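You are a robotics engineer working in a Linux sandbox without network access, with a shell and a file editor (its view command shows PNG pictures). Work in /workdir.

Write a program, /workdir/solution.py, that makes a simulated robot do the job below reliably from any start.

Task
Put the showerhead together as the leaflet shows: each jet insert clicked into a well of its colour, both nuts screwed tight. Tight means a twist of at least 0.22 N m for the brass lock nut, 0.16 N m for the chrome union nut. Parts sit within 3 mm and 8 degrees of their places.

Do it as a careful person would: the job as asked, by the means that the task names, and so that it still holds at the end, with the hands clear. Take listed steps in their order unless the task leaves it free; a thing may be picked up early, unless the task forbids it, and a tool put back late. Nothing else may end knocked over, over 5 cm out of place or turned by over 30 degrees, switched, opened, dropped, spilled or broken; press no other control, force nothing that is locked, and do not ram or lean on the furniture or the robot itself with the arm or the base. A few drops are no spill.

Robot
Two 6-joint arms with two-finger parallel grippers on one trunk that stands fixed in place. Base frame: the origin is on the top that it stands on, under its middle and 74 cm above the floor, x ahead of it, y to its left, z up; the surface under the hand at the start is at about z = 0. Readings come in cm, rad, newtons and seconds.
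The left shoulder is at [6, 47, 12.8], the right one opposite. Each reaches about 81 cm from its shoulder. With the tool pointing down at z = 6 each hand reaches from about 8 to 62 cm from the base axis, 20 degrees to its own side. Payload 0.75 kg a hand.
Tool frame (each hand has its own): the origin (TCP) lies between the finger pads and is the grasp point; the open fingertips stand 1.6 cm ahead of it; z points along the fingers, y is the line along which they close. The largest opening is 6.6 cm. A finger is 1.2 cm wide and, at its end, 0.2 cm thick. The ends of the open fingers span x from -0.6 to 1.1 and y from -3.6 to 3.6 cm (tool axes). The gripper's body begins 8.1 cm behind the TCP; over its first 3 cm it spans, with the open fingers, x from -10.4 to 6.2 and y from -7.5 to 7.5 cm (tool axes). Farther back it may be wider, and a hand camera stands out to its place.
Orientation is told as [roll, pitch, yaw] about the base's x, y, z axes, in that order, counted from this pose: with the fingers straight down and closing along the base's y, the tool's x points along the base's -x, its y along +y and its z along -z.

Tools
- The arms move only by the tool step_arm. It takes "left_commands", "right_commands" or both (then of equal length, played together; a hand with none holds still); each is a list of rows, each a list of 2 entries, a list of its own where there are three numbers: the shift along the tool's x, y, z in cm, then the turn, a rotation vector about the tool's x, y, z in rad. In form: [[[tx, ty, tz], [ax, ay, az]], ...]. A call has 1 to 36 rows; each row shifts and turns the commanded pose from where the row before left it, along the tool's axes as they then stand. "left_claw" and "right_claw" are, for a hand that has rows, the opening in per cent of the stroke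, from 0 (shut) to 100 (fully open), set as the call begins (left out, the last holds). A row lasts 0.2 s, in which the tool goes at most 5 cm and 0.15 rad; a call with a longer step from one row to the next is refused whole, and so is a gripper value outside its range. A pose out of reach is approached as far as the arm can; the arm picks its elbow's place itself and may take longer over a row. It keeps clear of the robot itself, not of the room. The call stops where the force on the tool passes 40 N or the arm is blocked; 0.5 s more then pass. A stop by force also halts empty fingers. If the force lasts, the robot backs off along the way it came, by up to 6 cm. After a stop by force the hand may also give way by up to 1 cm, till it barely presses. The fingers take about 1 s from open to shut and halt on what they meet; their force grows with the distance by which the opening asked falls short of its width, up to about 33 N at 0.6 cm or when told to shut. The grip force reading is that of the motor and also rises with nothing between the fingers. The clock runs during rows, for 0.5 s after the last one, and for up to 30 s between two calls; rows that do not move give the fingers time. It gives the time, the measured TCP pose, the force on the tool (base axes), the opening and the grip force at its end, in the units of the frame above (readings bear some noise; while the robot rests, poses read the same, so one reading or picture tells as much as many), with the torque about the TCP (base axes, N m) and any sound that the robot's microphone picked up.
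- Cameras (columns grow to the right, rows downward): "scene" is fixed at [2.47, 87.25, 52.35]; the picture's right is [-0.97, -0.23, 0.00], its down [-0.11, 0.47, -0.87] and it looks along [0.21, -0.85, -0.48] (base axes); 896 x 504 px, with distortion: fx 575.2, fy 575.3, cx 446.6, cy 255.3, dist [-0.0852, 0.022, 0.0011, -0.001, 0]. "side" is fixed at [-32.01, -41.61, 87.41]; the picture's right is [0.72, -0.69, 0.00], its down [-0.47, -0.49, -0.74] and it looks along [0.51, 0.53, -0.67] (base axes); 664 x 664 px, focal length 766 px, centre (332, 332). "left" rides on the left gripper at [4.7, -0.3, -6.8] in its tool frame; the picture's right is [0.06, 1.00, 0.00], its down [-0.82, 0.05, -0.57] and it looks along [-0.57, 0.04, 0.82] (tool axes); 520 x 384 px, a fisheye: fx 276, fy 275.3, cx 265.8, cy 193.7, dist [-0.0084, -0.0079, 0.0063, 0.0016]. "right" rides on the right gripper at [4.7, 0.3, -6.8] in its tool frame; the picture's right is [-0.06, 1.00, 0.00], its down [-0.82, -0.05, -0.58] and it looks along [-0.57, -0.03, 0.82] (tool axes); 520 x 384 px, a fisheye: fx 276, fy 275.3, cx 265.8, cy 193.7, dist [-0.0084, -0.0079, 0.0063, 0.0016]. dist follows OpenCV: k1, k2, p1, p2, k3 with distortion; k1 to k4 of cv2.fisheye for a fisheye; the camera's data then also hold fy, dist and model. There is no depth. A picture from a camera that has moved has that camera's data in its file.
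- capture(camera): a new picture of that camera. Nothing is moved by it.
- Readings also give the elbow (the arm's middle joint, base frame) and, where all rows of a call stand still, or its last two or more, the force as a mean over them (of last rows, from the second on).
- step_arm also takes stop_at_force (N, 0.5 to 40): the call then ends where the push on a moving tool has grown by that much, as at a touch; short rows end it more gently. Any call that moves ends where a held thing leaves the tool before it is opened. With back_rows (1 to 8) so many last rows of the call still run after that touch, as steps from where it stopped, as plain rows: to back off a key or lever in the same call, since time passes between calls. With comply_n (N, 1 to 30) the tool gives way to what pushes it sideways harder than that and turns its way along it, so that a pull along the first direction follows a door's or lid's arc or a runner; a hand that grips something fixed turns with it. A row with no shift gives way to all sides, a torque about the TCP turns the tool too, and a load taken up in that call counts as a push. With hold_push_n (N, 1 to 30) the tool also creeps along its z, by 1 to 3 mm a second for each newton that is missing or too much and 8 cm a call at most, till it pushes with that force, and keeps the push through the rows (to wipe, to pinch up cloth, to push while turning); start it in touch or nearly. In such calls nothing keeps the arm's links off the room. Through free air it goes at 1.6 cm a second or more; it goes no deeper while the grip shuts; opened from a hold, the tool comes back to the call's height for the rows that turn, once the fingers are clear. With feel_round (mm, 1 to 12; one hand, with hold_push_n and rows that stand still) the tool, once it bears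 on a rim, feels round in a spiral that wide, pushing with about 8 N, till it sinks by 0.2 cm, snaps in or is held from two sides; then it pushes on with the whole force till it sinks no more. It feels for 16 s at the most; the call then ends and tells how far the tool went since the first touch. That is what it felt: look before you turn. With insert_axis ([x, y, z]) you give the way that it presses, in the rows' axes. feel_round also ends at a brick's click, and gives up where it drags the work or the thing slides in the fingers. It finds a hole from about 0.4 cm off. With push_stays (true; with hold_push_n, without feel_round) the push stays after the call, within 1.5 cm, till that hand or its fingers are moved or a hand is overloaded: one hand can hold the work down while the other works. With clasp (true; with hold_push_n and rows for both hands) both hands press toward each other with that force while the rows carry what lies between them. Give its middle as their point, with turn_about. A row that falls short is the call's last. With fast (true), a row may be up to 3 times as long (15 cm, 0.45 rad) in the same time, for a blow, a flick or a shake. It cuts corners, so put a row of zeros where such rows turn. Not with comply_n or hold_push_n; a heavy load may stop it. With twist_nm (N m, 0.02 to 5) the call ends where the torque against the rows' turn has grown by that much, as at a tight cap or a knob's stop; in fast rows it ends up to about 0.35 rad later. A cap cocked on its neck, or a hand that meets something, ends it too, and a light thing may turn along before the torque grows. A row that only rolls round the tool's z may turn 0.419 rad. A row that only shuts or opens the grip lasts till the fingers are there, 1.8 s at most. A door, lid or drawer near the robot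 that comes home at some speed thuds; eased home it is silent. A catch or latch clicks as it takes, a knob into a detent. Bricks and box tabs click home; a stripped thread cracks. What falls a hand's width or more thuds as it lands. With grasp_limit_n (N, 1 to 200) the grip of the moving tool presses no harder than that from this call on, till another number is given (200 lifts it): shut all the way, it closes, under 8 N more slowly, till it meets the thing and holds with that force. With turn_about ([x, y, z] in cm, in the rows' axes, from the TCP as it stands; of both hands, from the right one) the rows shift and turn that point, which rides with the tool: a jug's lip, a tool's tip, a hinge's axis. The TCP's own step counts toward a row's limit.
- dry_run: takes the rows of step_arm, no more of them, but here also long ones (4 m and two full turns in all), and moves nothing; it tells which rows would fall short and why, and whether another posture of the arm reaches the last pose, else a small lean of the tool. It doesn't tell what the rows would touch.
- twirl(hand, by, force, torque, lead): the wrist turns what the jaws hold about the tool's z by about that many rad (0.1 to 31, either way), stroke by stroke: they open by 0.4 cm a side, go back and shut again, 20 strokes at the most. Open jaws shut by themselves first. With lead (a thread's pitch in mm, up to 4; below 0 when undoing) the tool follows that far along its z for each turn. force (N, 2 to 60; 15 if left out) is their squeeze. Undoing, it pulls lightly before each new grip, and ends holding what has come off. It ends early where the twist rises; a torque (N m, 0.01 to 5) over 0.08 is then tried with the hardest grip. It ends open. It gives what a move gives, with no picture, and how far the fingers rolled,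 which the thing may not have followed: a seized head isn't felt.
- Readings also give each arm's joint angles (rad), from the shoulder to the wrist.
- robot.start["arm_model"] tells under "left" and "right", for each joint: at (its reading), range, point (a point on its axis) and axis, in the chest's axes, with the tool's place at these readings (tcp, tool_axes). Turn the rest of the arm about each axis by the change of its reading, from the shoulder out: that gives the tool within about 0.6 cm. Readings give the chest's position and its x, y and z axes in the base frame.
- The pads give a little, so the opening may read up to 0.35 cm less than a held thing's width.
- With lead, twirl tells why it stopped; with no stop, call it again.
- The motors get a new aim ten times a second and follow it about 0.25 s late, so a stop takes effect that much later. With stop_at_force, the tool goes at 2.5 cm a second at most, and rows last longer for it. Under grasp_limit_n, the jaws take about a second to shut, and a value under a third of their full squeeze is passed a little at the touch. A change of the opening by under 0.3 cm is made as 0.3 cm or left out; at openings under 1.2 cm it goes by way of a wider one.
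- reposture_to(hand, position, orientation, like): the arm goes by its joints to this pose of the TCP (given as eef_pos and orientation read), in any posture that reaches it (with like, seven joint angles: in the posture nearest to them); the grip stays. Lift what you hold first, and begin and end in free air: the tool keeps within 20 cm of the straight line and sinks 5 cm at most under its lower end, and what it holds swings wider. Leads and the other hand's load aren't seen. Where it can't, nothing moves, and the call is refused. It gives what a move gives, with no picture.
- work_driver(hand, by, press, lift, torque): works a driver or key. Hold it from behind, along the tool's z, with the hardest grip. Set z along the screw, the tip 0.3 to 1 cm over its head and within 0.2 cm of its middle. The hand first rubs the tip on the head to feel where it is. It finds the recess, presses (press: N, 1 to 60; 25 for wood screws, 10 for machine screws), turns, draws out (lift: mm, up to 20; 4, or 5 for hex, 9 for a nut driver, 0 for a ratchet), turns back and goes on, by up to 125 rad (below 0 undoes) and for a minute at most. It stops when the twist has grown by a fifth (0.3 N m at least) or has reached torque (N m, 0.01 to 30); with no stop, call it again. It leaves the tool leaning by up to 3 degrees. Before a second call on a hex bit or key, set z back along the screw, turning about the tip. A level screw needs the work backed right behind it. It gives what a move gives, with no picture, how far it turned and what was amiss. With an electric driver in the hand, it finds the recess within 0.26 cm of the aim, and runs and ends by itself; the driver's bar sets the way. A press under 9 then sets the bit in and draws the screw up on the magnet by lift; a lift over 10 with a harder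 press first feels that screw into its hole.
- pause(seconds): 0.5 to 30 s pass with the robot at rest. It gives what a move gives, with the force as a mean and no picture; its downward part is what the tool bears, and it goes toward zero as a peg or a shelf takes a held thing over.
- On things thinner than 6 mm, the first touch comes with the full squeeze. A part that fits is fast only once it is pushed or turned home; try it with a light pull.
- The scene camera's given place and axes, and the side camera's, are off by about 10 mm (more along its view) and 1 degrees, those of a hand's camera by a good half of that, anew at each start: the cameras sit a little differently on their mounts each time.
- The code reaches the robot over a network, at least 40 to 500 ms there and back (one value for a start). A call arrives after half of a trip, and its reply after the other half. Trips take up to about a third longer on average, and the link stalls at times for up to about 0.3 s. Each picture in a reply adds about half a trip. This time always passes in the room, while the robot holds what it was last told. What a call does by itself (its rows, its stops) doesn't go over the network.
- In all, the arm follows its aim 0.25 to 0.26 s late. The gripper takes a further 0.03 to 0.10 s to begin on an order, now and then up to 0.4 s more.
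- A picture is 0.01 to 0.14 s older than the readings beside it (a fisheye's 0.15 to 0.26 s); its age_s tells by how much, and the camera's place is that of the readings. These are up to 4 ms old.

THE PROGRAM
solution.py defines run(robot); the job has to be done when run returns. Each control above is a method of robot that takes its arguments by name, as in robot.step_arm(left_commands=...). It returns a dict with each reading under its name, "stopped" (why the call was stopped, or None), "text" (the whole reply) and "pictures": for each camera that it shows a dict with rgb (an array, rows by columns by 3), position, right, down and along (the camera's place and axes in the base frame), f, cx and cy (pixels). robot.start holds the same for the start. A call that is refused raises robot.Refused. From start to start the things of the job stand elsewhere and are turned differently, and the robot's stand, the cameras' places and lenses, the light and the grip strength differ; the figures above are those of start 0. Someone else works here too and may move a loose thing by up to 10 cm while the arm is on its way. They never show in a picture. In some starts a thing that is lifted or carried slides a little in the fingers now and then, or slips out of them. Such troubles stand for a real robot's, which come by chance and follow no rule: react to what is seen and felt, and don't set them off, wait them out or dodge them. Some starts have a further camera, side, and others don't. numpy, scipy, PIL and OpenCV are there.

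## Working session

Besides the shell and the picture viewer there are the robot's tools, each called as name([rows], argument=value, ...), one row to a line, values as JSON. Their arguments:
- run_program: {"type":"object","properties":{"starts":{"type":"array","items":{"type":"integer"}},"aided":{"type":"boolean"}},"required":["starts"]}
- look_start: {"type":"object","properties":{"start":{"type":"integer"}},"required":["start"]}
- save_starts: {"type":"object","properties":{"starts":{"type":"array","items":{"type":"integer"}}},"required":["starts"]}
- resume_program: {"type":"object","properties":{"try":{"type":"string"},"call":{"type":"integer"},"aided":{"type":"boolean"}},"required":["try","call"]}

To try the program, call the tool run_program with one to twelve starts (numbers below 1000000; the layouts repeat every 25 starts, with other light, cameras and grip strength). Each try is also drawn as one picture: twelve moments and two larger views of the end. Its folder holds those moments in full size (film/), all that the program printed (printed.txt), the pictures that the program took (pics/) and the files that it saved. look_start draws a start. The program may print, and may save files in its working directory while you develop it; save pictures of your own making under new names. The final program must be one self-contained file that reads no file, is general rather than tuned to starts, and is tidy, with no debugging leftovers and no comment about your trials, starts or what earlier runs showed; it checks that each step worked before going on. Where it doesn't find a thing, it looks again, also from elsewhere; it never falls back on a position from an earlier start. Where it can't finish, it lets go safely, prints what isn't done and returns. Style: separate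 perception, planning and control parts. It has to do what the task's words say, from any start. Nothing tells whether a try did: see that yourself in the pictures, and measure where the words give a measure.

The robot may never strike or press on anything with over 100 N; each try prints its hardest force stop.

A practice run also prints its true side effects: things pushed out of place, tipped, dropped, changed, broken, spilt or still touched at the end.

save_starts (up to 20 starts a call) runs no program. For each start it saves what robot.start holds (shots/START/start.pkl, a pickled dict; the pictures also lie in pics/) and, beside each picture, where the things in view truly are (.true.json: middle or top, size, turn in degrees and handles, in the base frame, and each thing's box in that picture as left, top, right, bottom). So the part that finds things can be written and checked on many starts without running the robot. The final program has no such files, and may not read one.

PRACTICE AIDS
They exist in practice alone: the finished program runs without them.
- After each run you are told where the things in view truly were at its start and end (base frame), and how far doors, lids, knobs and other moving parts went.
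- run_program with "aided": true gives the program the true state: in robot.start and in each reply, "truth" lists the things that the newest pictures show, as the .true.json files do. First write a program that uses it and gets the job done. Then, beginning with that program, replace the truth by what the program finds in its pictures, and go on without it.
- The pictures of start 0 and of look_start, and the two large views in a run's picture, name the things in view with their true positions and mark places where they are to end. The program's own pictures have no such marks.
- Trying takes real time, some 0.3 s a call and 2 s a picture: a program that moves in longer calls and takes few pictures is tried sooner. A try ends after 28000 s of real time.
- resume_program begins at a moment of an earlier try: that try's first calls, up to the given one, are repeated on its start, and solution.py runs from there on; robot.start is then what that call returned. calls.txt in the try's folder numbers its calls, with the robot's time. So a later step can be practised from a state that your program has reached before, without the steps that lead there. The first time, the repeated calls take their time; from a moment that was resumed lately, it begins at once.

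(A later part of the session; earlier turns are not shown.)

```bash
cd /workdir && cat src/40_shapes.py src/45_parts.py src/47_stack.py
```

```text
# =============================================================================
# Perception: the parts' shapes
# =============================================================================

class Shape:
    """A turned part. Its frame has the origin in the middle of its foot and z along its axis.

    The profile runs from the top down round the outside, as (radius, height, paint of the next stretch).
    The tilts, in degrees, are those at which the part may come to rest: standing, leaning, lying or upside down.
    """

    def __init__(self, name, colour, tilts, profile):
        self.name, self.colour, self.tilts = name, colour, tilts
        self.corners = np.array([corner[:2] for corner in profile], float)
        self.paints = np.array([corner[2] for corner in profile[:-1]] + [""])
        self.contrasts = np.array([CONTRAST[paint] for paint in self.paints[:-1]] + [(0.0, 0.0, 0.0)])
        self.radius, self.height = self.corners.max(0)
        self.foot_radius = self.corners[self.corners[:, 1] == 0, 0].max()
        self.surface = np.vstack([radius * circle(int(8 + 5 * radius)) + height * UP for radius, height in self.corners])

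    def cast(self, eye, rays):
        """Which stretch of the profile each ray meets first (-1 for none), and how far from the eye."""
        (r0, z0), (dr, dz) = self.corners[:-1].T, np.diff(self.corners, axis=0).T
        dz = np.where(np.abs(dz) < 1e-3, 1e-3, dz)
        rise = rays[:, 2:] + 1e-9
        slope = rays[:, :2, None] / rise[:, None]
        start, change = eye[:2, None] + slope * (z0 - eye[2]), slope * dz
        a = (change ** 2).sum(1) - dr ** 2 + 1e-12
        b = (start * change).sum(1) - r0 * dr
        root = b ** 2 - a * ((start ** 2).sum(1) - r0 ** 2)
        shares = (-b + np.array([-1, 1])[:, None, None] * np.sqrt(np.maximum(root, 0))) / a
        distances = (z0 + shares * dz - eye[2]) / rise
        distances = np.where((root >= 0) & (shares >= 0) & (shares <= 1) & (distances > 0), distances, np.inf).min(0)
        nearest = distances.min(1)
        return np.where(np.isfinite(nearest), distances.argmin(1), -1), nearest

    def lines(self, eye):
        """Points and tangents on the rims and on the flanks' contours; and which lie on a sharp rim."""
        points, tangents, sharp = [], [], []
        stretches = np.diff(self.corners, axis=0)
        for k, (radius, height) in enumerate(self.corners):
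            if radius > 0:
                ring = circle(int(np.clip(32 * radius, 12, 90)))
                points.append(radius * ring + height * UP)
                tangents.append(cross(UP, ring))
                bend = unit(stretches[k - 1]) @ unit(stretches[k % len(stretches)])
                sharp.append(np.full(len(ring), bend < 0.5))
        for (radius, height), (dr, dz) in zip(self.corners, stretches):
            cosine = (radius + dr / min(dz, -1e-6) * (eye[2] - height)) / (np.hypot(*eye[:2]) + 1e-9)
            if dz < -0.25 and abs(cosine) < 0.97:
                count = int(-5 * dz) + 1
                for side in (1, -1):
                    outward = heading(bearing(eye) + side * np.arccos(cosine))
                    shares = (np.arange(count)[:, None] + 0.5) / count
                    points.append((radius + shares * dr) * outward + (height + shares * dz) * UP)
                    tangents.append(np.tile(dr * outward + dz * UP, (count, 1)))
                    sharp.append(np.zeros(count, bool))
        return np.vstack(points), unit(np.vstack(tangents)), np.concatenate(sharp)

    def outline(self, view, pose):
        """The edges that a view shows of the part at this pose."""
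        eye = apply(inverse(pose), view.eye)
        points, tangents, sharp = self.lines(eye)
        distances = np.linalg.norm(points - eye, axis=1)
        outwards = unit(cross(points - eye, tangents))
        (inside, near), (outside, far), (before, _), (beyond, _) = (
            self.cast(eye, unit(points - eye + pixels / view.focal[0] * distances[:, None] * outwards))
            for pixels in (-0.05, 0.05, -1.2, 1.2))
        contrasts = self.contrasts[before] - self.contrasts[beyond]
        on_top = np.abs(np.minimum(near, far) - distances) < 0.2
        steps = np.abs(np.minimum(near, 1e3) - np.minimum(far, 1e3)) > 0.4
        painted = (self.contrasts[inside] != self.contrasts[outside]).any(1)
        keep = on_top & (steps | painted | (sharp & (inside != outside) & (before >= 0) & (beyond >= 0)))
        return seen_part(view, pose, Outline(points[keep], tangents[keep], outwards[keep], contrasts[keep]))

    def lowest(self, pose):
        """The height of the part's lowest point."""
        upright = pose[2, 2]
        return pose[2, 3] + (self.corners @ [-np.sqrt(max(1 - upright ** 2, 0.0) + 1e-6), upright]).min()

    def pillars(self, pose):
        """Pillars (x, y, radius, top) that together enclose the part."""
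        radii, heights = np.maximum(self.corners[:-1], self.corners[1:]).T
        middles = apply(pose, heights[:, None] * UP)
        return np.c_[middles[:, :2], radii, middles[:, 2] + radii * np.hypot(*pose[:2, 2])]

    def middle(self, pose):
        return apply(pose, self.height / 2 * UP)


def insert_shape(colour):
    return Shape(colour + " jet insert", colour, (0, 30, 90, 180), [
        (0, 1.9, "dark"), (0.28, 1.9, colour), (0.46, 1.9, "dark"), (0.79, 1.9, colour), (1.13, 1.9, colour),
        (1.2, 1.83, colour), (1.2, 0.12, colour), (1.08, 0, colour), (0, 0)])


INSERTS = {colour: insert_shape(colour) for colour in ("green", "orange")}
DISC = Shape("spreader disc", "white", (0, 7), [
    (0.95, 0.2, "metal"), (0.95, 1.8, "white"), (1.69, 1.8, "white"), (1.69, 0.41, "white"), (5.98, 0.41, "white"),
    (5.98, 0, "white"), (1.1, 0, "metal"), (0.95, 0.2)])
SHELL = Shape("back shell", "metal", (0, 5), [
    (0.95, 3.55, "metal"), (0.95, 4.7, "metal"), (2.02, 4.7, "metal"), (2.02, 3.55, "metal"), (6.7, 2.3, "metal"),
    (6.95, 1.9, "metal"), (6.95, 0, "metal"), (6.7, 0, "metal"), (6.6, 2.1, "metal"), (0.95, 3.55)])
WASHER = Shape("rubber washer", "dark", (0, 15), [
    (0.92, 0.3, "dark"), (0.92, 0.53, "dark"), (1.58, 0.53, "dark"), (1.66, 0.45, "dark"), (1.66, 0.08, "dark"),
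    (1.58, 0, "dark"), (1.0, 0, "dark"), (0.92, 0.3)])
LOCK_NUT = Shape("brass lock nut", "brass", (0, 20, 105, 180), [
    (0, 2.06, "dark"), (0.48, 2.06, "brass"), (1.29, 2.06, "brass"), (1.29, 2.6, "brass"), (1.47, 2.6, "brass"),
    (1.47, 1.38, "brass"), (1.86, 1.38, "brass"), (1.86, 0, "brass"), (0.85, 0, "dark"), (0, 0)])
STRAINER = Shape("red strainer", "red", (0, 35, 115), [
    (0, 1.38, "metal"), (0.47, 1.38, "metal"), (0.65, 1.2, "metal"), (0.65, 0.19, "red"), (1.15, 0.19, "red"),
    (1.15, 0, "red"), (0, 0)])
SWIVEL = Shape("brass swivel", "brass", (0, 20, 98), [
    (0, 4.4, "dark"), (0.5, 4.4, "brass"), (0.68, 4.4, "brass"), (0.79, 4.29, "brass"), (0.79, 2.0, "brass"),
    (1.04, 2.0, "brass"), (1.17, 1.55, "brass"), (1.11, 0, "brass"), (0.81, 0, "dark"), (0, 0)])
UNION_NUT = Shape("chrome union nut", "metal", (0, 20, 90, 180), [
    (0, 3.2, "dark"), (0.88, 3.2, "metal"), (1.87, 3.2, "metal"), (1.88, 0, "metal"), (1.55, 0, "dark"), (0, 0)])
# In the leaflet's order.
PARTS_LIST = [*INSERTS.values()] * 3 + [DISC, SHELL, WASHER, LOCK_NUT, STRAINER, SWIVEL, UNION_NUT]
# =============================================================================
# Perception: finding the loose parts
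# =============================================================================

# A sighting from no farther than this tells surely how a part lies.
NEAR = 19.0
Part = namedtuple("Part", "shape pose level score distance", defaults=(0.0, 1.0, 0.0))


def tilt_of(pose):
    return angle_between(pose[:3, 2], UP)


def likeness(view, shape, pose):
    """How well the picture's colours agree with the part at this pose, and how much of it is in view; 0 to 1 each."""
    middle, local = shape.middle(pose), inverse(pose)
    span = np.linspace(-1, 1, 36) * (np.hypot(shape.radius, shape.height / 2) + 0.3)
    points = middle + np.stack(np.meshgrid(span, span), -1) @ turn_onto(UP, middle - view.eye)[:, :2].T
    eye = apply(local, view.eye)
    paints = shape.paints[shape.cast(eye, unit(apply(local, points) - eye).reshape(-1, 3))[0]].reshape(36, 36)
    seen = view.shows(points) & (cv2.dilate((paints != "").astype(np.uint8), np.ones((5, 5))) > 0)
    in_view = np.mean(seen[paints != ""])
    body, dark, rest = seen & (paints == shape.colour), seen & (paints == "dark"), seen & (paints != "dark")
    if body.sum() < 15 or rest.sum() < 15:
        return 0.0, in_view
    pixels = view.project(points)
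    hue, saturation, value = (view.sample(image, pixels) for image in (view.hue, view.saturation, view.value))
    if shape.colour not in COLOURS:
        darkness = np.percentile(value[dark], 30) / np.median(value[rest]) if dark.sum() > 5 else float("dark" in shape.paints)
        vivid = np.mean((saturation[body] > 0.55) & (value[body] > 0.25) & (hue[body] < 170))
        return float(np.clip(2.2 - 2.5 * darkness, 0, 1) * np.clip(1.5 - 2 * vivid, 0, 1)), in_view
    low, high, least = COLOURS[shape.colour]
    contrast = view.sample(view.rgb, pixels) @ CONTRAST[shape.colour]
    strong = np.maximum((contrast / max(np.percentile(contrast[body], 75), 10.0) - 0.45) / 0.3,
                        (saturation / max(np.percentile(saturation[body], 75), 1.2 * least) - 0.6) / 0.25)
    painted = np.clip(strong, 0, 1) * (hue > low - 4) * (hue < high + 4) * (saturation > 0.7 * least)
    blur = np.linalg.norm(middle - view.eye) / view.focal[0] / (span[1] - span[0])
    misses = cv2.GaussianBlur((paints == shape.colour).astype(float), (0, 0), blur) - painted
    misses = cv2.GaussianBlur(misses * seen, (0, 0), 1.0)
    return float(np.clip(1.1 - 1.5 * (misses ** 2).sum() / body.sum(), 0, 1.1) / 1.1), in_view


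def slide(view, shape, pose, span):
    """Slides the part's outline over the picture, level and by up to span; gives the best edge match and its pose."""
    outline = shape.outline(view, pose)
    if len(outline.points) < 12:
        return 0.0, pose
    outline = Outline(*(column[::len(column) // 120 + 1] for column in outline))
    pixels, normals = view.normals(outline)
    middle = shape.middle(pose)
    steps = np.linspace(-span, span, 15)
    shifts = np.stack(np.meshgrid(steps, steps, [0.0]), -1).reshape(-1, 3)
    moved = pixels + (view.project(middle + shifts) - view.project(middle))[:, None]
    width = max(1.0, 0.6 * (steps[1] - steps[0]) * view.focal[0] / np.linalg.norm(middle - view.eye))
    fall = view.sample(view.rgb, moved - width * normals) - view.sample(view.rgb, moved + width * normals)
    strength = np.where(outline.contrasts.any(1), np.einsum("snc,nc->sn", fall, outline.contrasts),
                        0.35 * np.sqrt(np.einsum("snc,snc->sn", fall, fall)))
    scores = np.tanh(strength / 12).mean(1)
    return scores.max(), shifted(pose, shifts[scores.argmax()])


def fit_resting(view, shape, pose, level, reaches=(5, 3, 3, 2)):
    """Fits a part that rests on a level; one that stands or lies flat keeps to that."""
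    tilt = min(shape.tilts, key=lambda tilt: abs(tilt - tilt_of(pose)))
    leans = 0 < tilt < 60

    def doubts(pose):
        keeps = pose[:2, 2] / 0.01 if tilt in (0, 180) else [np.radians(tilt_of(pose) - tilt) / (0.3 if leans else 0.04)]
        return np.r_[(shape.lowest(pose) - level) / 0.15, keeps]

    fit = align([view], shape.outline, pose, reaches, doubts)
    agreement, in_view = likeness(view, shape, fit.pose)
    score = np.sqrt(fit.share) * agreement if shape.colour in COLOURS else fit.share * agreement
    score *= min(1.0, fit.matched / 40) * min(1.0, in_view / (0.75 if shape.radius < 3 else 0.45))
    return Part(shape, fit.pose, level, score * (1.0 if tilt == 0 else 0.95), float(np.linalg.norm(shape.middle(fit.pose) - view.eye)))


def refit(view, part):
    """A known part, fitted anew near where it was."""
    pose = slide(view, part.shape, part.pose, 0.8)[1]
    return fit_resting(view, part.shape, pose, part.level)


def fit_held(view, shape, hold):
    """A held part's pose in the tool's frame, and how well it fits. It may have slid and turned between the pads."""
    def fit_from(x, z, turn):
        guess = shifted(frame(FINGERTIP, rotation([0.0, turn, 0.0])) @ frame(-FINGERTIP) @ hold, [x, 0.0, z])

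        def doubts(pose):
            now = inverse(view.tool) @ pose
            miss = shape.middle(now) - shape.middle(guess) * [1, 0, 1]
            return np.r_[miss / [0.2, 0.05, 0.2 if z or turn else 0.1], now[1, 2] / 0.02,
                         cross(now[:3, 2], guess[:3, 2])[1] / (0.15 if turn else 0.025)]

        fit = align([view], shape.outline, view.tool @ guess, (8, 5, 3, 2, 2), doubts)
        return inverse(view.tool) @ fit.pose, fit.share - 0.1 * any((x, z, turn))

    slips = [(0.0, 0.0, 0.0), (0.0, 0.5, 0.0), (0.0, -0.5, 0.0), (0.5, 0.0, 0.0), (-0.5, 0.0, 0.0), (0.5, 0.5, 0.0),
             (-0.5, 0.5, 0.0), *((0.0, 0.0, turn) for turn in (-0.45, -0.15, 0.15, 0.45))]
    return max(itertools.starmap(fit_from, slips), key=lambda result: result[1])


def resting_poses(view, shape, pixel, level, tilt):
    """Poses at which a part with this tilt would show at the pixel."""
    count = 1 if tilt % 180 == 0 else 6 if tilt < 60 else 12
    for yaw in np.arange(count) * 2 * np.pi / count:
        pose = frame(axes=rotation(UP * yaw) @ rotation([0.0, np.radians(tilt), 0.0]))
        middle = shape.middle(pose)
        yield shifted(pose, view.on_level(pixel, level + middle[2] - shape.lowest(pose)) - middle)


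def identify(view, shapes, pixel, levels):
    """The part that best explains what the picture shows at a pixel; or None."""
    fits = []
    for standing in (True, False):
        for shape in shapes:
            span = 0.7 if shape.colour in COLOURS else 0.9 + 0.25 * shape.radius
            guesses = [(*slide(view, shape, pose, span), level)
                       for tilt in (shape.tilts[:1] if standing else shape.tilts[1:])
                       for level in levels(shape) for pose in resting_poses(view, shape, pixel, level, tilt)]
            guesses.sort(key=lambda guess: -guess[0])
            fits += [fit_resting(view, shape, pose, level) for match, pose, level in guesses[:4] if match > 0.3]
        if any(fit.score > 0.8 for fit in fits):
            break
    return max(fits, key=lambda fit: fit.score, default=None)


class Chart:
    """What a view shows of the work area, seen from straight above."""

    PITCH = 0.25
    GRID = np.stack(np.meshgrid(np.arange(*WORK_AREA[0], PITCH), np.arange(*WORK_AREA[1], PITCH), [BOARD_TOP]), -1)[:, :, 0]

    def __init__(self, view, kit):
        self.view, self.kit, self.points = view, kit, apply(kit.pose, self.GRID)
        self.pixels = view.project(self.points)
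        sights = self.points - view.eye
        self.seen = view.shows(self.points) & (np.linalg.norm(sights, axis=-1) < 40) & (unit(sights)[..., 2] < -0.55)
        self.off_board = kit.off_board(self.points)

    def hide(self, pillars):
        """Leaves out what is taken up by these pillars or lies behind them."""
        hidden = np.zeros(self.view.value.shape, np.float32)
        for x, y, radius, top in pillars:
            heights = np.array([0.0, top / 2, top]).clip(0.0, self.view.eye[2] - 1.0)
            rings = [x, y, 0.0] + (radius + 0.25) * circle(16) + heights[:, None, None] * UP
            cv2.fillConvexPoly(hidden, cv2.convexHull(np.rint(self.view.project(rings.reshape(-1, 3))).astype(np.int32)), 1)
        self.seen &= self.view.sample(hidden, self.pixels) < 0.5

    def shows(self, point):
        """Whether the spot behind this point, as the camera sees it, is in the chart and not left out."""
        behind = self.view.on_level(self.view.project(point), self.points[0, 0, 2])
        column, row = np.rint((apply(inverse(self.kit.pose), behind)[:2] - WORK_AREA[:, 0]) / self.PITCH).astype(int)
        return 0 <= row < self.seen.shape[0] and 0 <= column < self.seen.shape[1] and self.seen[row, column]

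    def painted(self, colours):
        mask = np.any([self.view.mask(colour) for colour in colours], axis=0)
        return self.seen & (self.view.sample(mask.astype(np.float32), self.pixels) > 0.5)

    def strange(self):
        """Where the picture looks unlike the board or the table that would be there, shadows apart."""
        shades = np.log(self.view.sample(self.view.rgb, self.pixels) + 12)
        strange = np.zeros(self.seen.shape, bool)
        for ground, usual in ((self.off_board < -0.6, self.painted(["blue"])), (self.off_board > 0.8, self.seen)):
            usual = ground & usual
            change = shades - (np.median(shades[usual], axis=0) if usual.sum() > 100 else 0.0)
            light = change.mean(-1)
            strange |= ground & ((np.ptp(change, axis=-1) > 0.3) | (light < -0.6) | (light > 0.3))
        coloured = self.painted(["green", "orange", "red", "brass"]).astype(np.uint8)
        return strange & self.seen & (cv2.dilate(coloured, np.ones((7, 7))) == 0)

    def blobs(self, mask, radius, least):
        """Pixels at the middles of patches of about this radius that stand alone, the clearest first."""
        reach = int((1.3 * radius + 2.0) / self.PITCH)
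        distance = self.PITCH * np.hypot(*np.meshgrid(*[np.arange(-reach, reach + 1)] * 2))
        inside = np.clip(1.3 - distance / radius, 0, 1)
        around = np.abs(distance - (reach - 1.5) * self.PITCH) < 0.4
        answer = cv2.filter2D(mask.astype(np.float32), -1, (inside / inside.sum() - around / around.sum()).astype(np.float32))
        peaks = (answer > least) & (answer == cv2.dilate(answer, np.ones((9, 9))))
        return self.pixels[peaks][np.argsort(-answer[peaks])][:8]


class World:
    """What is known of the table: the kit, the loose parts, the mounted ones, and how often each spot was seen."""

    FOUND = 0.55

    def __init__(self, shoulders):
        self.fixed = np.array([*ROBOT_PILLARS, *((x, y, *size) for x, y, _ in shoulders for size in ARM_BASE)])
        self.kit, self.loose, self.mounted = None, [], []
        self.looks = np.zeros(Chart.GRID.shape[:2])

    def pillars(self, parts=None):
        """Pillars (x, y, radius, top) round the robot, the kit with what is mounted on it, and the loose parts."""
        parts = self.mounted + (self.loose if parts is None else parts)
        return np.vstack([self.fixed] + ([] if self.kit is None else [self.kit.pillars()])
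                         + [part.shape.pillars(part.pose) for part in parts])

    def found(self, shape):
        return sorted((part for part in self.loose if part.shape is shape and part.score > self.FOUND),
                      key=lambda part: -part.score)

    def left_to_mount(self, shape):
        return PARTS_LIST.count(shape) - sum(part.shape is shape for part in self.mounted)

    def missing(self):
        return [shape for shape in PARTS_LIST if len(self.found(shape)) < self.left_to_mount(shape)]

    def forget(self, part):
        self.loose = [other for other in self.loose if other is not part]

    def replace(self, part, other):
        self.forget(part)
        self.loose.append(other)

    def rivals(self, part):
        """The loose parts that are taken to be where this one is."""
        middle = part.shape.middle(part.pose)
        return [other for other in self.loose
                if flat_distance(other.shape.middle(other.pose), middle) < 0.7 * (other.shape.radius + part.shape.radius)]

    def clear(self, part):
        for other in self.rivals(part):
            self.forget(other)

    def levels(self, view, pixel, shape):
        """The heights of what a part that shows at this pixel may rest on."""
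        levels = {float(self.kit.ground(view.on_level(pixel, 1.5), margin)) for margin in (-1.5, 1.5)}
        if shape is WASHER and flat_distance(view.on_level(pixel, PEG_TOP), self.kit.peg()) < 3.0:
            levels.add(self.kit.place[2] + PEG_TOP)
        return levels

    def recognise(self, view, shapes, pixel):
        shapes = [shape for shape in shapes if self.left_to_mount(shape)]
        return identify(view, shapes, pixel, lambda shape: self.levels(view, pixel, shape))

    def inspect(self, view, part):
        """The part as a near view shows it; None, and it is forgotten, where it is not there."""
        pixel = view.project(part.shape.middle(part.pose))
        again = refit(view, part)
        if again.score < 0.8 or tilt_of(again.pose) > 3.0:
            again = max(filter(None, [again, self.recognise(view, [part.shape], pixel)]), key=lambda fit: fit.score)
        self.forget(part)
        if again.score < 0.45:
            self.look_again(part.pose[:3, 3])
            return None
        self.clear(again)
        self.loose.append(again._replace(score=max(again.score, self.FOUND + 0.01)))
        return self.loose[-1]

    def around(self, point, radius):
        return np.linalg.norm(apply(self.kit.pose, Chart.GRID) - point, axis=-1) < radius

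    def count_look(self, spot):
        """Counts the ground round a spot as half seen, whether or not a view can show it."""
        self.looks = self.looks + 0.5 * self.around(spot, 15.0)

    def look_again(self, near):
        """Counts the ground round a point as unseen, and all else as seen once."""
        self.looks = np.where(self.around(near, 13.0), 0.0, 1.0)

    def note(self, part):
        """Takes up a sighting in place of worse ones of the same spot; tells whether it was taken up."""
        if part.score < self.FOUND or any(worth(other) > worth(part) for other in self.rivals(part)):
            return False
        self.clear(part)
        self.loose.append(part)
        return True

    def update(self, view):
        """Checks the known parts against a view, and takes up what else it shows."""
        chart = Chart(view, self.kit)
        self.looks = self.looks + chart.seen
        chart.hide(self.pillars([]))
        for part in list(self.loose):
            if not chart.shows(part.shape.middle(part.pose)):
                continue
            again = refit(view, part)
            if again.score < 0.3 and likeness(view, part.shape, part.pose)[1] > 0.9:
                self.forget(part)
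                self.loose += [part._replace(score=part.score / 2)] * bool(part.score > self.FOUND)
            self.note(again)
            if again.score > min(0.8, part.score - 0.1):
                chart.hide(part.shape.pillars(again.pose))
        for shapes, colours, radius, least in SEARCHES:
            for pixel in chart.blobs(chart.painted(colours) if colours else chart.strange(), radius, least):
                part = self.recognise(view, shapes, pixel) if chart.shows(view.on_level(pixel, 1.0)) else None
                if part is not None and part.score > self.FOUND:
                    self.note(part)
                    chart.hide(part.shape.pillars(part.pose))


def worth(part):
    """A sighting counts the more, the better it fits and the nearer it was made."""
    return part.score - part.distance / 100


# What to look for: shapes, the colours of their patches (none: unlike the ground), and the patches' radius and fill.
SEARCHES = (([DISC, SHELL], (), 6.0, 0.3), ([INSERTS["green"]], ("green",), 1.3, 0.3),
            ([INSERTS["orange"], LOCK_NUT, SWIVEL], ("orange", "brass"), 1.5, 0.3), ([STRAINER], ("red",), 1.2, 0.15),
            ([WASHER, UNION_NUT], (), 1.6, 0.2))
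# =============================================================================
# Perception: the face plate and what is mounted on it
# =============================================================================

# Heights of a part's foot: where it first meets what guides it, where it comes to rest, and where it ends up.
Seat = namedtuple("Seat", "entry rest home")
SEATS = {**{shape: Seat(WELL_TOP, 1.55, 1.45) for shape in INSERTS.values()},
         DISC: Seat(STEM_TOP, 3.37, 3.37), SHELL: Seat(4.75, 2.0, 2.0), WASHER: Seat(STEM_TOP, 6.7, 6.7),
         LOCK_NUT: Seat(STEM_TOP, 7.5, 7.2), STRAINER: Seat(9.8, 9.3, 9.3), SWIVEL: Seat(10.7, 9.55, 9.55),
         UNION_NUT: Seat(13.95, 9.35, 8.9)}


class Stack:
    """The face plate, which has some play in its holder, and the parts on it by their places in its frame."""

    def __init__(self, kit):
        self.kit, self.pose, self.parts, self.empty_wells = kit, kit.pose, [], list(range(6))

    def free_well(self, shape):
        return next((k for k in self.empty_wells if shape is INSERTS[self.kit.colours[k]]), None)

    def place(self, shape):
        """Where the next part of this shape is to end up, in the plate's frame."""
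        well, height = self.free_well(shape), SEATS[shape].home
        return height * UP if well is None else Kit.well_layout(height)[well]

    def target(self, shape, height):
        """The pose of the next part of this shape when its foot is at this height over its place."""
        return frame(apply(self.pose, [*self.place(shape)[:2], height]))

    def add(self, shape):
        self.parts.append((shape, self.place(shape)))
        self.empty_wells = [k for k in self.empty_wells if k != self.free_well(shape)]

    @staticmethod
    def bare_outline(shape, view, pose):
        """A mounted part's outline, without what is sunk into a well or into the lock nut."""
        outline = shape.outline(view, pose)
        bare = apply(inverse(pose), outline.points)[:, 2] > (0.7 if shape in (*INSERTS.values(), SWIVEL) else -1.0)
        return Outline(*(column[bare] for column in outline))

    def outline(self, view, pose):
        """What shows best where the plate is: its wells and inserts, later its stem's top, last the lock nut."""
        shapes = [shape for shape, _ in self.parts]
        guides = [LOCK_NUT] if LOCK_NUT in shapes else [] if DISC in shapes else INSERTS.values()
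        return joined([self.bare_outline(shape, view, pose @ frame(place)) for shape, place in self.parts if shape in guides]
                      + [self.kit.wells_outline(view, pose, self.empty_wells)] * (LOCK_NUT not in shapes))

    def measure(self, views):
        """Takes up where the views show the plate; tells whether they do show it."""
        def doubts(pose):
            return difference(pose, self.kit.pose) / [0.5, 0.5, 0.05, 0.002, 0.002, 0.05]

        fit = max((align(views, self.outline, guess, (8, 5, 3, 2), doubts) for guess in (self.pose, self.kit.pose)),
                  key=lambda fit: fit.share)
        if fit.share > 0.45:
            self.pose = fit.pose
        return fit.share > 0.45

    def sight(self, views, shape, height):
        """The fit of the next part of this shape, near its place and at about this height."""
        target = self.target(shape, height)
        fits = [align(views, functools.partial(self.bare_outline, shape), shifted(target, rise * UP), (6, 4, 3, 2),
                      lambda pose: np.r_[(pose[:2, 3] - target[:2, 3]) / 0.3, pose[:2, 2] / 0.1])
                for rise in (0.0, 0.45, -0.45, 0.9)]
        return max(fits, key=lambda fit: fit.share - 0.05 * abs(fit.pose[2, 3] - target[2, 3]))
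```

```bash
cd /workdir && cat src/50_space.py src/55_grasps.py
```

```text
# =============================================================================
# Planning: free space, routes and viewpoints
# =============================================================================

def box_points(xs, ys, zs):
    """Points on the faces of a box."""
    grid = np.stack(np.meshgrid(*(np.linspace(*span, int(np.ptp(span) / 1.6) + 2) for span in (xs, ys, zs))), -1)
    grid = grid.reshape(-1, 3)
    return grid[((grid == grid.min(0)) | (grid == grid.max(0))).any(1)]


HAND_BODY = np.vstack([box_points(*box) for box in HAND_BOXES])


@functools.lru_cache(maxsize=32)
def hand_points(opening):
    """Points on the fingers and on the hand's body, in the tool's frame."""
    points = [HAND_BODY]
    for cuts in finger_corners(opening):
        cuts = np.concatenate([cuts, (cuts[:, :2] + cuts[:, 2:]) / 2], axis=1)
        for low, high in zip(cuts, cuts[1:]):
            points.append(np.linspace(low, high, int((low[0, 2] - high[0, 2]) / 0.6) + 1, endpoint=False).reshape(-1, 3))
    return np.vstack(points)


class Space:
    """What a hand has to keep clear of. Things count as pillars on the table: x, y, radius and top."""

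    def __init__(self, world, without=None):
        self.kit = world.kit
        self.pillars = world.pillars([part for part in world.loose if part is not without])

    def gap(self, points):
        """The least distance from these points to anything but the ground."""
        middle = points.mean(0)
        near = np.hypot(*(self.pillars[:, :2] - middle[:2]).T) < self.pillars[:, 2] + 20.0
        x, y, radius, top = self.pillars[near & (self.pillars[:, 3] > points[:, 2].min() - 3.0)].T
        low = points[points[:, 2] < top.max(initial=0.0) + 3.0]
        gap = np.maximum(np.hypot(low[:, :1] - x, low[:, 1:2] - y) - radius, low[:, 2:] - top).min(initial=3.0)
        if self.kit is None:
            return gap
        ahead, aside, height = apply(inverse(self.kit.pose), points).T
        to_leaflet = (LEAFLET_FOOT + LEAFLET_LEAN * height - ahead).min()
        to_unknown = np.maximum(WORK_AREA[1, 1] - np.abs(aside), height - CLUTTER_HEIGHT).min()
        return min(gap, to_leaflet, max(to_unknown, 0.25))

    def headroom(self, points):
        """The least height of these points over the ground."""
        return (points[:, 2] - (0.0 if self.kit is None else self.kit.ground(points, 0.2))).min()


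def within_reach(model, pose):
    """Joint readings for the pose, moved towards the shoulder as far as it takes to reach it; or None."""
    inward = heading(bearing(model.shoulder - pose[:3, 3]))
    return first(model.readings_for(shifted(pose, distance * inward)) for distance in range(25))


def raised(model, joints, height):
    """Joint readings that lead from these up to a height: straight up as far as the arm can, then inwards."""
    pose = model.tool(joints)
    rises = np.arange(height - pose[2, 3], 0.3, -0.7)
    ladder = [joints, first(model.readings_for(shifted(pose, rise * UP), joints) for rise in rises)]
    if len(rises) and model.readings_for(shifted(pose, rises[0] * UP), joints) is None:
        ladder.append(within_reach(model, shifted(pose, rises[0] * UP)))
    return [rung for rung in ladder if rung is not None]


def sweep(model, start, goal):
    """Joint readings after start up to goal, along a way that swings round the shoulder and turns as the joints would."""
    a, b = (model.tool(joints)[:3, 3] - model.shoulder for joints in (start, goal))
    count = int(max(np.linalg.norm(b - a) / 2.0, np.abs(goal - start).max() / 0.15)) + 1
    way = []
    for share in np.arange(1, count) / count:
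        joints = start + share * (goal - start)
        radius = (1 - share) * np.hypot(*a[:2]) + share * np.hypot(*b[:2])
        direction = heading((1 - share) * bearing(a) + share * bearing(b))
        position = model.shoulder + radius * direction + UP * (a[2] + share * (b[2] - a[2]))
        way.append(first([model.readings_for(frame(position, model.tool(joints)[:3, :3]), joints), joints]))
    return way + [goal]


def route(model, space, start, goal, points):
    """A clear way between two postures, if need be by way of the middle of the arm's field; or None."""
    way = direct_route(model, space, start, goal, points)
    if way is None:
        middle = np.array([27.0, 0.35 * model.shoulder[1], 18.0])
        between = within_reach(model, frame(middle, tool_axes(bearing(middle - model.shoulder))))
        legs = [direct_route(model, space, *leg, points) for leg in ((start, between), (between, goal))]
        way = None if None in legs else legs[0] + legs[1]
    return way


def direct_route(model, space, start, goal, points):
    """The lowest clear way between two postures for these points of hand and load, as joint readings; or None."""
    best, best_gap = None, 0.1
    level = max(model.tool(start)[2, 3], model.tool(goal)[2, 3])
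    for rise in (0.0, 1.5, 3.0, 5.0, 7.0, 10.0, 14.0):
        out, back = raised(model, start, level + rise), raised(model, goal, level + rise)[::-1]
        across = out[min(1, len(out) - 1):] + back[:max(1, len(back) - 1)]
        gap = np.inf
        for leg in zip(across, across[1:]):
            for joints in sweep(model, *leg):
                placed = apply(model.tool(joints), points)
                gap = min(gap, space.gap(placed), space.headroom(placed))
        if gap > best_gap + 0.1:
            best, best_gap = out[1:] + back, gap
        if best_gap > 1.4:
            break
    return best


def viewpoint(model, target, distance, turn=0.0, pitch=10.0, roll=0.0):
    """Joint readings at which the camera shows the target clear of the fingers; or None. The angles are in degrees."""
    axes = tool_axes(bearing(target - model.shoulder) + np.radians(turn), np.radians(pitch), np.radians(roll))
    sight = model.given_seat[:3, 3] + distance * np.array([-0.34, 0.0, 0.94])
    return within_reach(model, frame(target - axes @ sight, axes))


def parking_place(model):
    """Straight ahead of the shoulder and high up, out of the other arm's way."""
    return within_reach(model, frame(model.shoulder * [1, 1, 0] + [24.0, 0.0, 21.0], tool_axes(0.0)))


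def next_look(world, arms, at_work):
    """The arm and the spot to look at next: much ground near the board that is seen little, and not far to go."""
    points = apply(world.kit.pose, Chart.GRID[::4, ::4])
    need = 0.15 ** world.looks[::4, ::4] * np.where(world.kit.off_board(points) < 9.0, 1.0, 0.2)
    need = cv2.blur(need, (21, 21), borderType=cv2.BORDER_CONSTANT)
    choices = []
    for spot, gain in zip(points[7:-4:6, 7:-7:6].reshape(-1, 3), need[7:-4:6, 7:-7:6].ravel()):
        for arm in arms:
            if 17.0 < flat_distance(spot, arm.model.shoulder) < 50.0:
                way = flat_distance(spot, arm.pose[:3, 3]) + (0.0 if arm in at_work else 150.0)
                choices.append((gain / (60.0 + way), arm, spot))
    return max(choices, key=lambda choice: choice[0])[1:]
# =============================================================================
# Planning: how to take a part, and where to put it down for a better hold
# =============================================================================

# Width between the fingers; height of the fingertips over the foot in a hold from above, and of the pads in a
# slanted one (None where there is none); the most that the fingers may squeeze, in N.
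Grip = namedtuple("Grip", "width tips side force")
GRIPS = {**{shape: Grip(2.4, 0.95, 1.05, 200) for shape in INSERTS.values()},
         DISC: Grip(3.4, 0.85, None, 200), SHELL: Grip(4.05, 3.85, None, 200), WASHER: Grip(3.3, -0.05, None, 8),
         LOCK_NUT: Grip(3.75, 0.55, 0.7, 200), STRAINER: Grip(1.3, 0.62, 0.8, 8), SWIVEL: Grip(1.6, 2.6, 1.3, 200),
         UNION_NUT: Grip(3.75, 1.2, 1.7, 200)}
MOST_TILT = np.radians(46)
UPRIGHT = np.radians(12)
SLANTS = np.radians([0, 20, 35, 46, 54, 62, 70, 80, 90, 105, 120, 135, 150])

# A hold is the part's pose in the tool's frame.
Grasp = namedtuple("Grasp", "cost model tool hold opening hover")
Placing = namedtuple("Placing", "cost tool rest")


def hold_for(shape, slant):
    """The hold in which the part leans by slant, in the plane of the fingers, when these point straight down."""
    grip, axes = GRIPS[shape], FINGERS_DOWN @ rotation([0.0, slant, 0.0])
    if abs(slant) < 0.01:
        return frame([0.25, 0.0, FINGERTIP[2] + grip.tips], axes)
    return frame(FINGERTIP - 0.45 * UP - grip.side * axes[:, 2], axes)


def slant_of(hold):
    return float(np.arctan2(-hold[0, 2], -hold[2, 2]))


def tool_for(hold, pose, near):
    """The tool pose that has a part in this hold at this pose, turned as nearly like near as can be."""
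    axes = turn_onto(near @ hold[:3, 2], pose[:3, 2]) @ near
    return frame(pose[:3, 3] - axes @ hold[:3, 3], axes)


def fits_between(shape, opening):
    """Whether fingers that have shut to this opening can have the part between them."""
    return GRIPS[shape].width - 0.6 < opening < max(GRIPS[shape].width, min(2 * shape.radius, shape.height + 1.0)) + 0.5


def moved(part, seen):
    """Whether a part is seen too far from where it was taken to be for a plan to hold."""
    return (flat_distance(part.shape.middle(part.pose), part.shape.middle(seen.pose)) > 0.8
            or angle_between(part.pose[:3, 2], seen.pose[:3, 2]) > 12.0)


def mounting_yaw(model, stack, shape):
    """An insert is held with the fingers passing on both sides of the stem, any other part with the wrist untwisted."""
    target = stack.target(shape, 0.0)[:3, 3]
    outward, radial = bearing(target - model.shoulder), target - stack.pose[:3, 3]
    return outward + (0.0 if np.linalg.norm(radial) < 1.0 else wrapped(2 * (bearing(radial) - outward)) / 2)


def descent(seat):
    """The heights by which a part is lowered onto its place: close together where it may meet something."""
    between = np.arange(seat.entry - 1.0, seat.rest + 0.5, -0.7)
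    return sorted({seat.entry - 0.05, seat.entry - 0.3, *between, *(seat.rest + np.array([0.1, -0.1, -0.3]))}, reverse=True)


def backed_off(tool, distance):
    return shifted(tool, -distance * tool[:3, 2])


def wrapped(angle):
    return (angle + np.pi) % (2 * np.pi) - np.pi


def strain(model, space, tools, opening):
    """What speaks against an open hand passing through these poses: tight gaps and a twisted wrist; or infinity."""
    postures = [model.readings_for(tools[0])]
    postures.append(None if postures[0] is None else model.readings_for(tools[-1], postures[0]))
    if postures[1] is None or space.headroom(apply(tools[0], hand_points(opening))) < 0.12:
        return np.inf
    gap = min(space.headroom(apply(tools[0], HAND_BODY)), *(space.gap(apply(tool, hand_points(opening))) for tool in tools))
    return np.inf if gap < 0.2 else 8 * max(0.0, 1 - gap) ** 2 + 0.1 * abs(postures[0][5])


def cheapest(choices, work_out):
    """The cheapest result of work_out(*choice), where each choice begins with a bound under its result's cost."""
    best = None
    for choice in sorted(choices, key=lambda choice: choice[0]):
        if best is not None and choice[0] > 0.93 * best.cost - 0.05:
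            break
        result = work_out(*choice)
        if result is not None and result.cost < (np.inf if best is None else best.cost):
            best = result
    return best


class Planner:
    """Plans the handling of one part. The builder, who mounts the parts, has to get it in a hold from above."""

    def __init__(self, world, builder, part):
        self.space, self.builder, self.shape = Space(world, part), builder, part.shape
        self.spots = self.free_spots(part.pose[:3, 3])
        self.placing_costs = {}

    def free_spots(self, near):
        """Level spots with room round them that the builder reaches, and the cost of each."""
        kit, radius = self.space.kit, self.shape.radius
        local = np.stack(np.meshgrid(*(np.arange(*span, 1.5) for span in WORK_AREA), [0.0]), -1).reshape(-1, 3)
        spots = apply(kit.pose, local)
        spots[:, 2] = kit.ground(spots)
        x, y, size, _ = self.space.pillars.T
        room = (np.hypot(spots[:, :1] - x, spots[:, 1:2] - y) - size).min(1) - radius
        room = np.minimum(room, np.minimum(local[:, :2] - WORK_AREA[:, 0], WORK_AREA[:, 1] - local[:, :2]).min(1) - radius)
        edge, reach = kit.off_board(spots), np.hypot(*(spots - self.builder.shoulder)[:, :2].T)
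        level = (edge > radius + 1.5) | (edge < -2.0 - 0.45 * radius)
        costs = (0.02 * np.linalg.norm(spots - near, axis=1) + 0.15 * np.maximum(0, reach - 48)
                 + 0.25 * np.maximum(0, 5.0 - room) + 0.2 * np.maximum(0, 19 - np.hypot(*spots[:, :2].T)))
        good = level & (room > 1.0) & (reach > 24) & (reach < 55)
        return spots[good], costs[good]

    def grasp(self, models, pose, failed=(), may_lay=True):
        """The best way for one of the arms to take the part at this pose; or None. Failed tool poses are shunned."""
        axis, choices = pose[:3, 2], []
        slants = [0.0] if GRIPS[self.shape].side is None else np.r_[SLANTS, -SLANTS[1:]]
        for model in models:
            outward = bearing(pose[:3, 3] - model.shoulder)
            if flat_distance(pose[:3, 3], model.shoulder) > WRIST_REACH + 2.0:
                continue
            for yaw in (bearing(axis) if tilt_of(pose) > 4 else outward) + np.radians(np.arange(0, 360, 15)):
                lean, sideways = np.arctan2(axis @ heading(yaw), axis[2]), np.arcsin(0.9999 * axis @ heading(yaw + np.pi / 2))
                for slant in slants:
                    tilt = np.hypot(wrapped(lean - slant), sideways)
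                    if tilt < MOST_TILT and (slant == 0 or (abs(slant) > 0.2 and abs(sideways) < 0.1)):
                        cost = (1.2 * (tilt / MOST_TILT) ** 2 + sideways ** 2
                                + (3.0 if slant else 0.0 if model is self.builder else 2.0))
                        choices.append((cost + 0.1 * abs(wrapped(yaw - outward)), cost, model, yaw, lean, slant))

        def work_out(_, cost, model, yaw, lean, slant):
            if self.placing_costs.get((model, slant, may_lay)) == np.inf:
                return None
            opening = (GRIPS[self.shape].width if slant == 0 else 2 * self.shape.radius) + 1.6
            for shallower in (0.0, 0.1, 0.2, 0.35):
                hold = shifted(hold_for(self.shape, slant), shallower * UP)
                tool = tool_for(hold, pose, tool_axes(yaw, lean - slant))
                if self.space.headroom(apply(tool, hand_points(opening))) > 0.15:
                    break
            hover = FINGERTIP[2] + 1.3 - min(0.6, apply(hold, self.shape.surface)[:, 2].min())
            cost += shallower + strain(model, self.space, [backed_off(tool, hover * k / 2) for k in range(3)], opening)
            cost += sum(2.0 for other in failed if np.linalg.norm(difference(tool, other) / ([3.0] * 3 + [0.6] * 3)) < 1)
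            if cost < np.inf and (slant != 0 or model is not self.builder):
                cost += self.placing_cost(model, slant, may_lay)
            return Grasp(cost, model, tool, hold, opening, hover)

        return cheapest(choices, work_out)

    def placing_cost(self, model, slant, may_lay):
        if (model, slant, may_lay) not in self.placing_costs:
            placing = self.placing(model, hold_for(self.shape, slant), may_lay)
            self.placing_costs[model, slant, may_lay] = np.inf if placing is None else placing.cost
        return self.placing_costs[model, slant, may_lay]

    def placing(self, model, hold, may_lay=True):
        """The best way to let go of the held part so that it stands, or else lies ready to be stood up; or None.

        A part that is let go leaning by well under its tipping angle falls onto its foot.
        """
        slant = slant_of(hold)
        tipping = np.arctan2(self.shape.foot_radius, self.shape.height / 2)
        placing = self.placing_at_rest(model, hold, 0.0, 0.58 * tipping)
        lying = [np.copysign(np.radians(tilt), slant) for tilt in self.shape.tilts if 60 < tilt < 150]
        if placing is None and may_lay and lying:
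            return self.placing_at_rest(model, hold, lying[0], np.radians(15))
        return placing

    def placing_at_rest(self, model, hold, rest, give):
        turn, (spots, costs) = rest - slant_of(hold), self.spots
        misses = {np.clip(0.8 * turn, -share * give, share * give) * (abs(turn) > 0.15) for share in (0.5, 1.0)}
        within = np.hypot(*(spots - model.shoulder)[:, :2].T) < 55
        choices = []
        for index in spread_out(spots[within], costs[within], 10):
            spot, cost = spots[within][index], costs[within][index] + (3.0 if rest else 0.0)
            for yaw in np.radians(np.arange(-150, 151, 30)):
                choices += [(cost + 1.2 * ((turn - miss) / MOST_TILT) ** 2 + 0.5 * (miss / give) ** 2 + 0.1 * abs(yaw),
                             spot, bearing(spot - model.shoulder) + yaw, turn - miss)
                            for miss in misses if abs(turn - miss) < MOST_TILT]

        def work_out(cost, spot, yaw, pitch):
            tool = frame(axes=tool_axes(yaw, pitch))
            tool = shifted(tool, spot - self.shape.middle(tool @ hold) * [1, 1, 0] - self.shape.lowest(tool @ hold) * UP)
            at_rest = frame(axes=rotation(UP * yaw) @ rotation([0.0, rest, 0.0]))
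            at_rest = shifted(at_rest, spot - self.shape.middle(at_rest) * [1, 1, 0] - self.shape.lowest(at_rest) * UP)
            opening = min(2 * self.shape.radius, GRIPS[self.shape].width + 0.8) + 1.6
            cost += strain(model, self.space, [tool, shifted(tool, 3.0 * UP)], opening)
            if cost < np.inf and rest:
                across = abs(np.sin(yaw - bearing(spot - self.builder.shoulder))) > 0.8
                onward = self.grasp([self.builder], at_rest, may_lay=False) if across else None
                cost += np.inf if onward is None else max(0.0, onward.cost - 5.0)
            return Placing(cost, tool, at_rest)

        return cheapest(choices, work_out)


def spread_out(spots, costs, count):
    """The indices of the cheapest spots that lie well apart."""
    chosen = []
    for index in np.argsort(costs):
        if len(chosen) < count and all(flat_distance(spots[index], spots[other]) > 4.0 for other in chosen):
            chosen.append(index)
    return chosen
```

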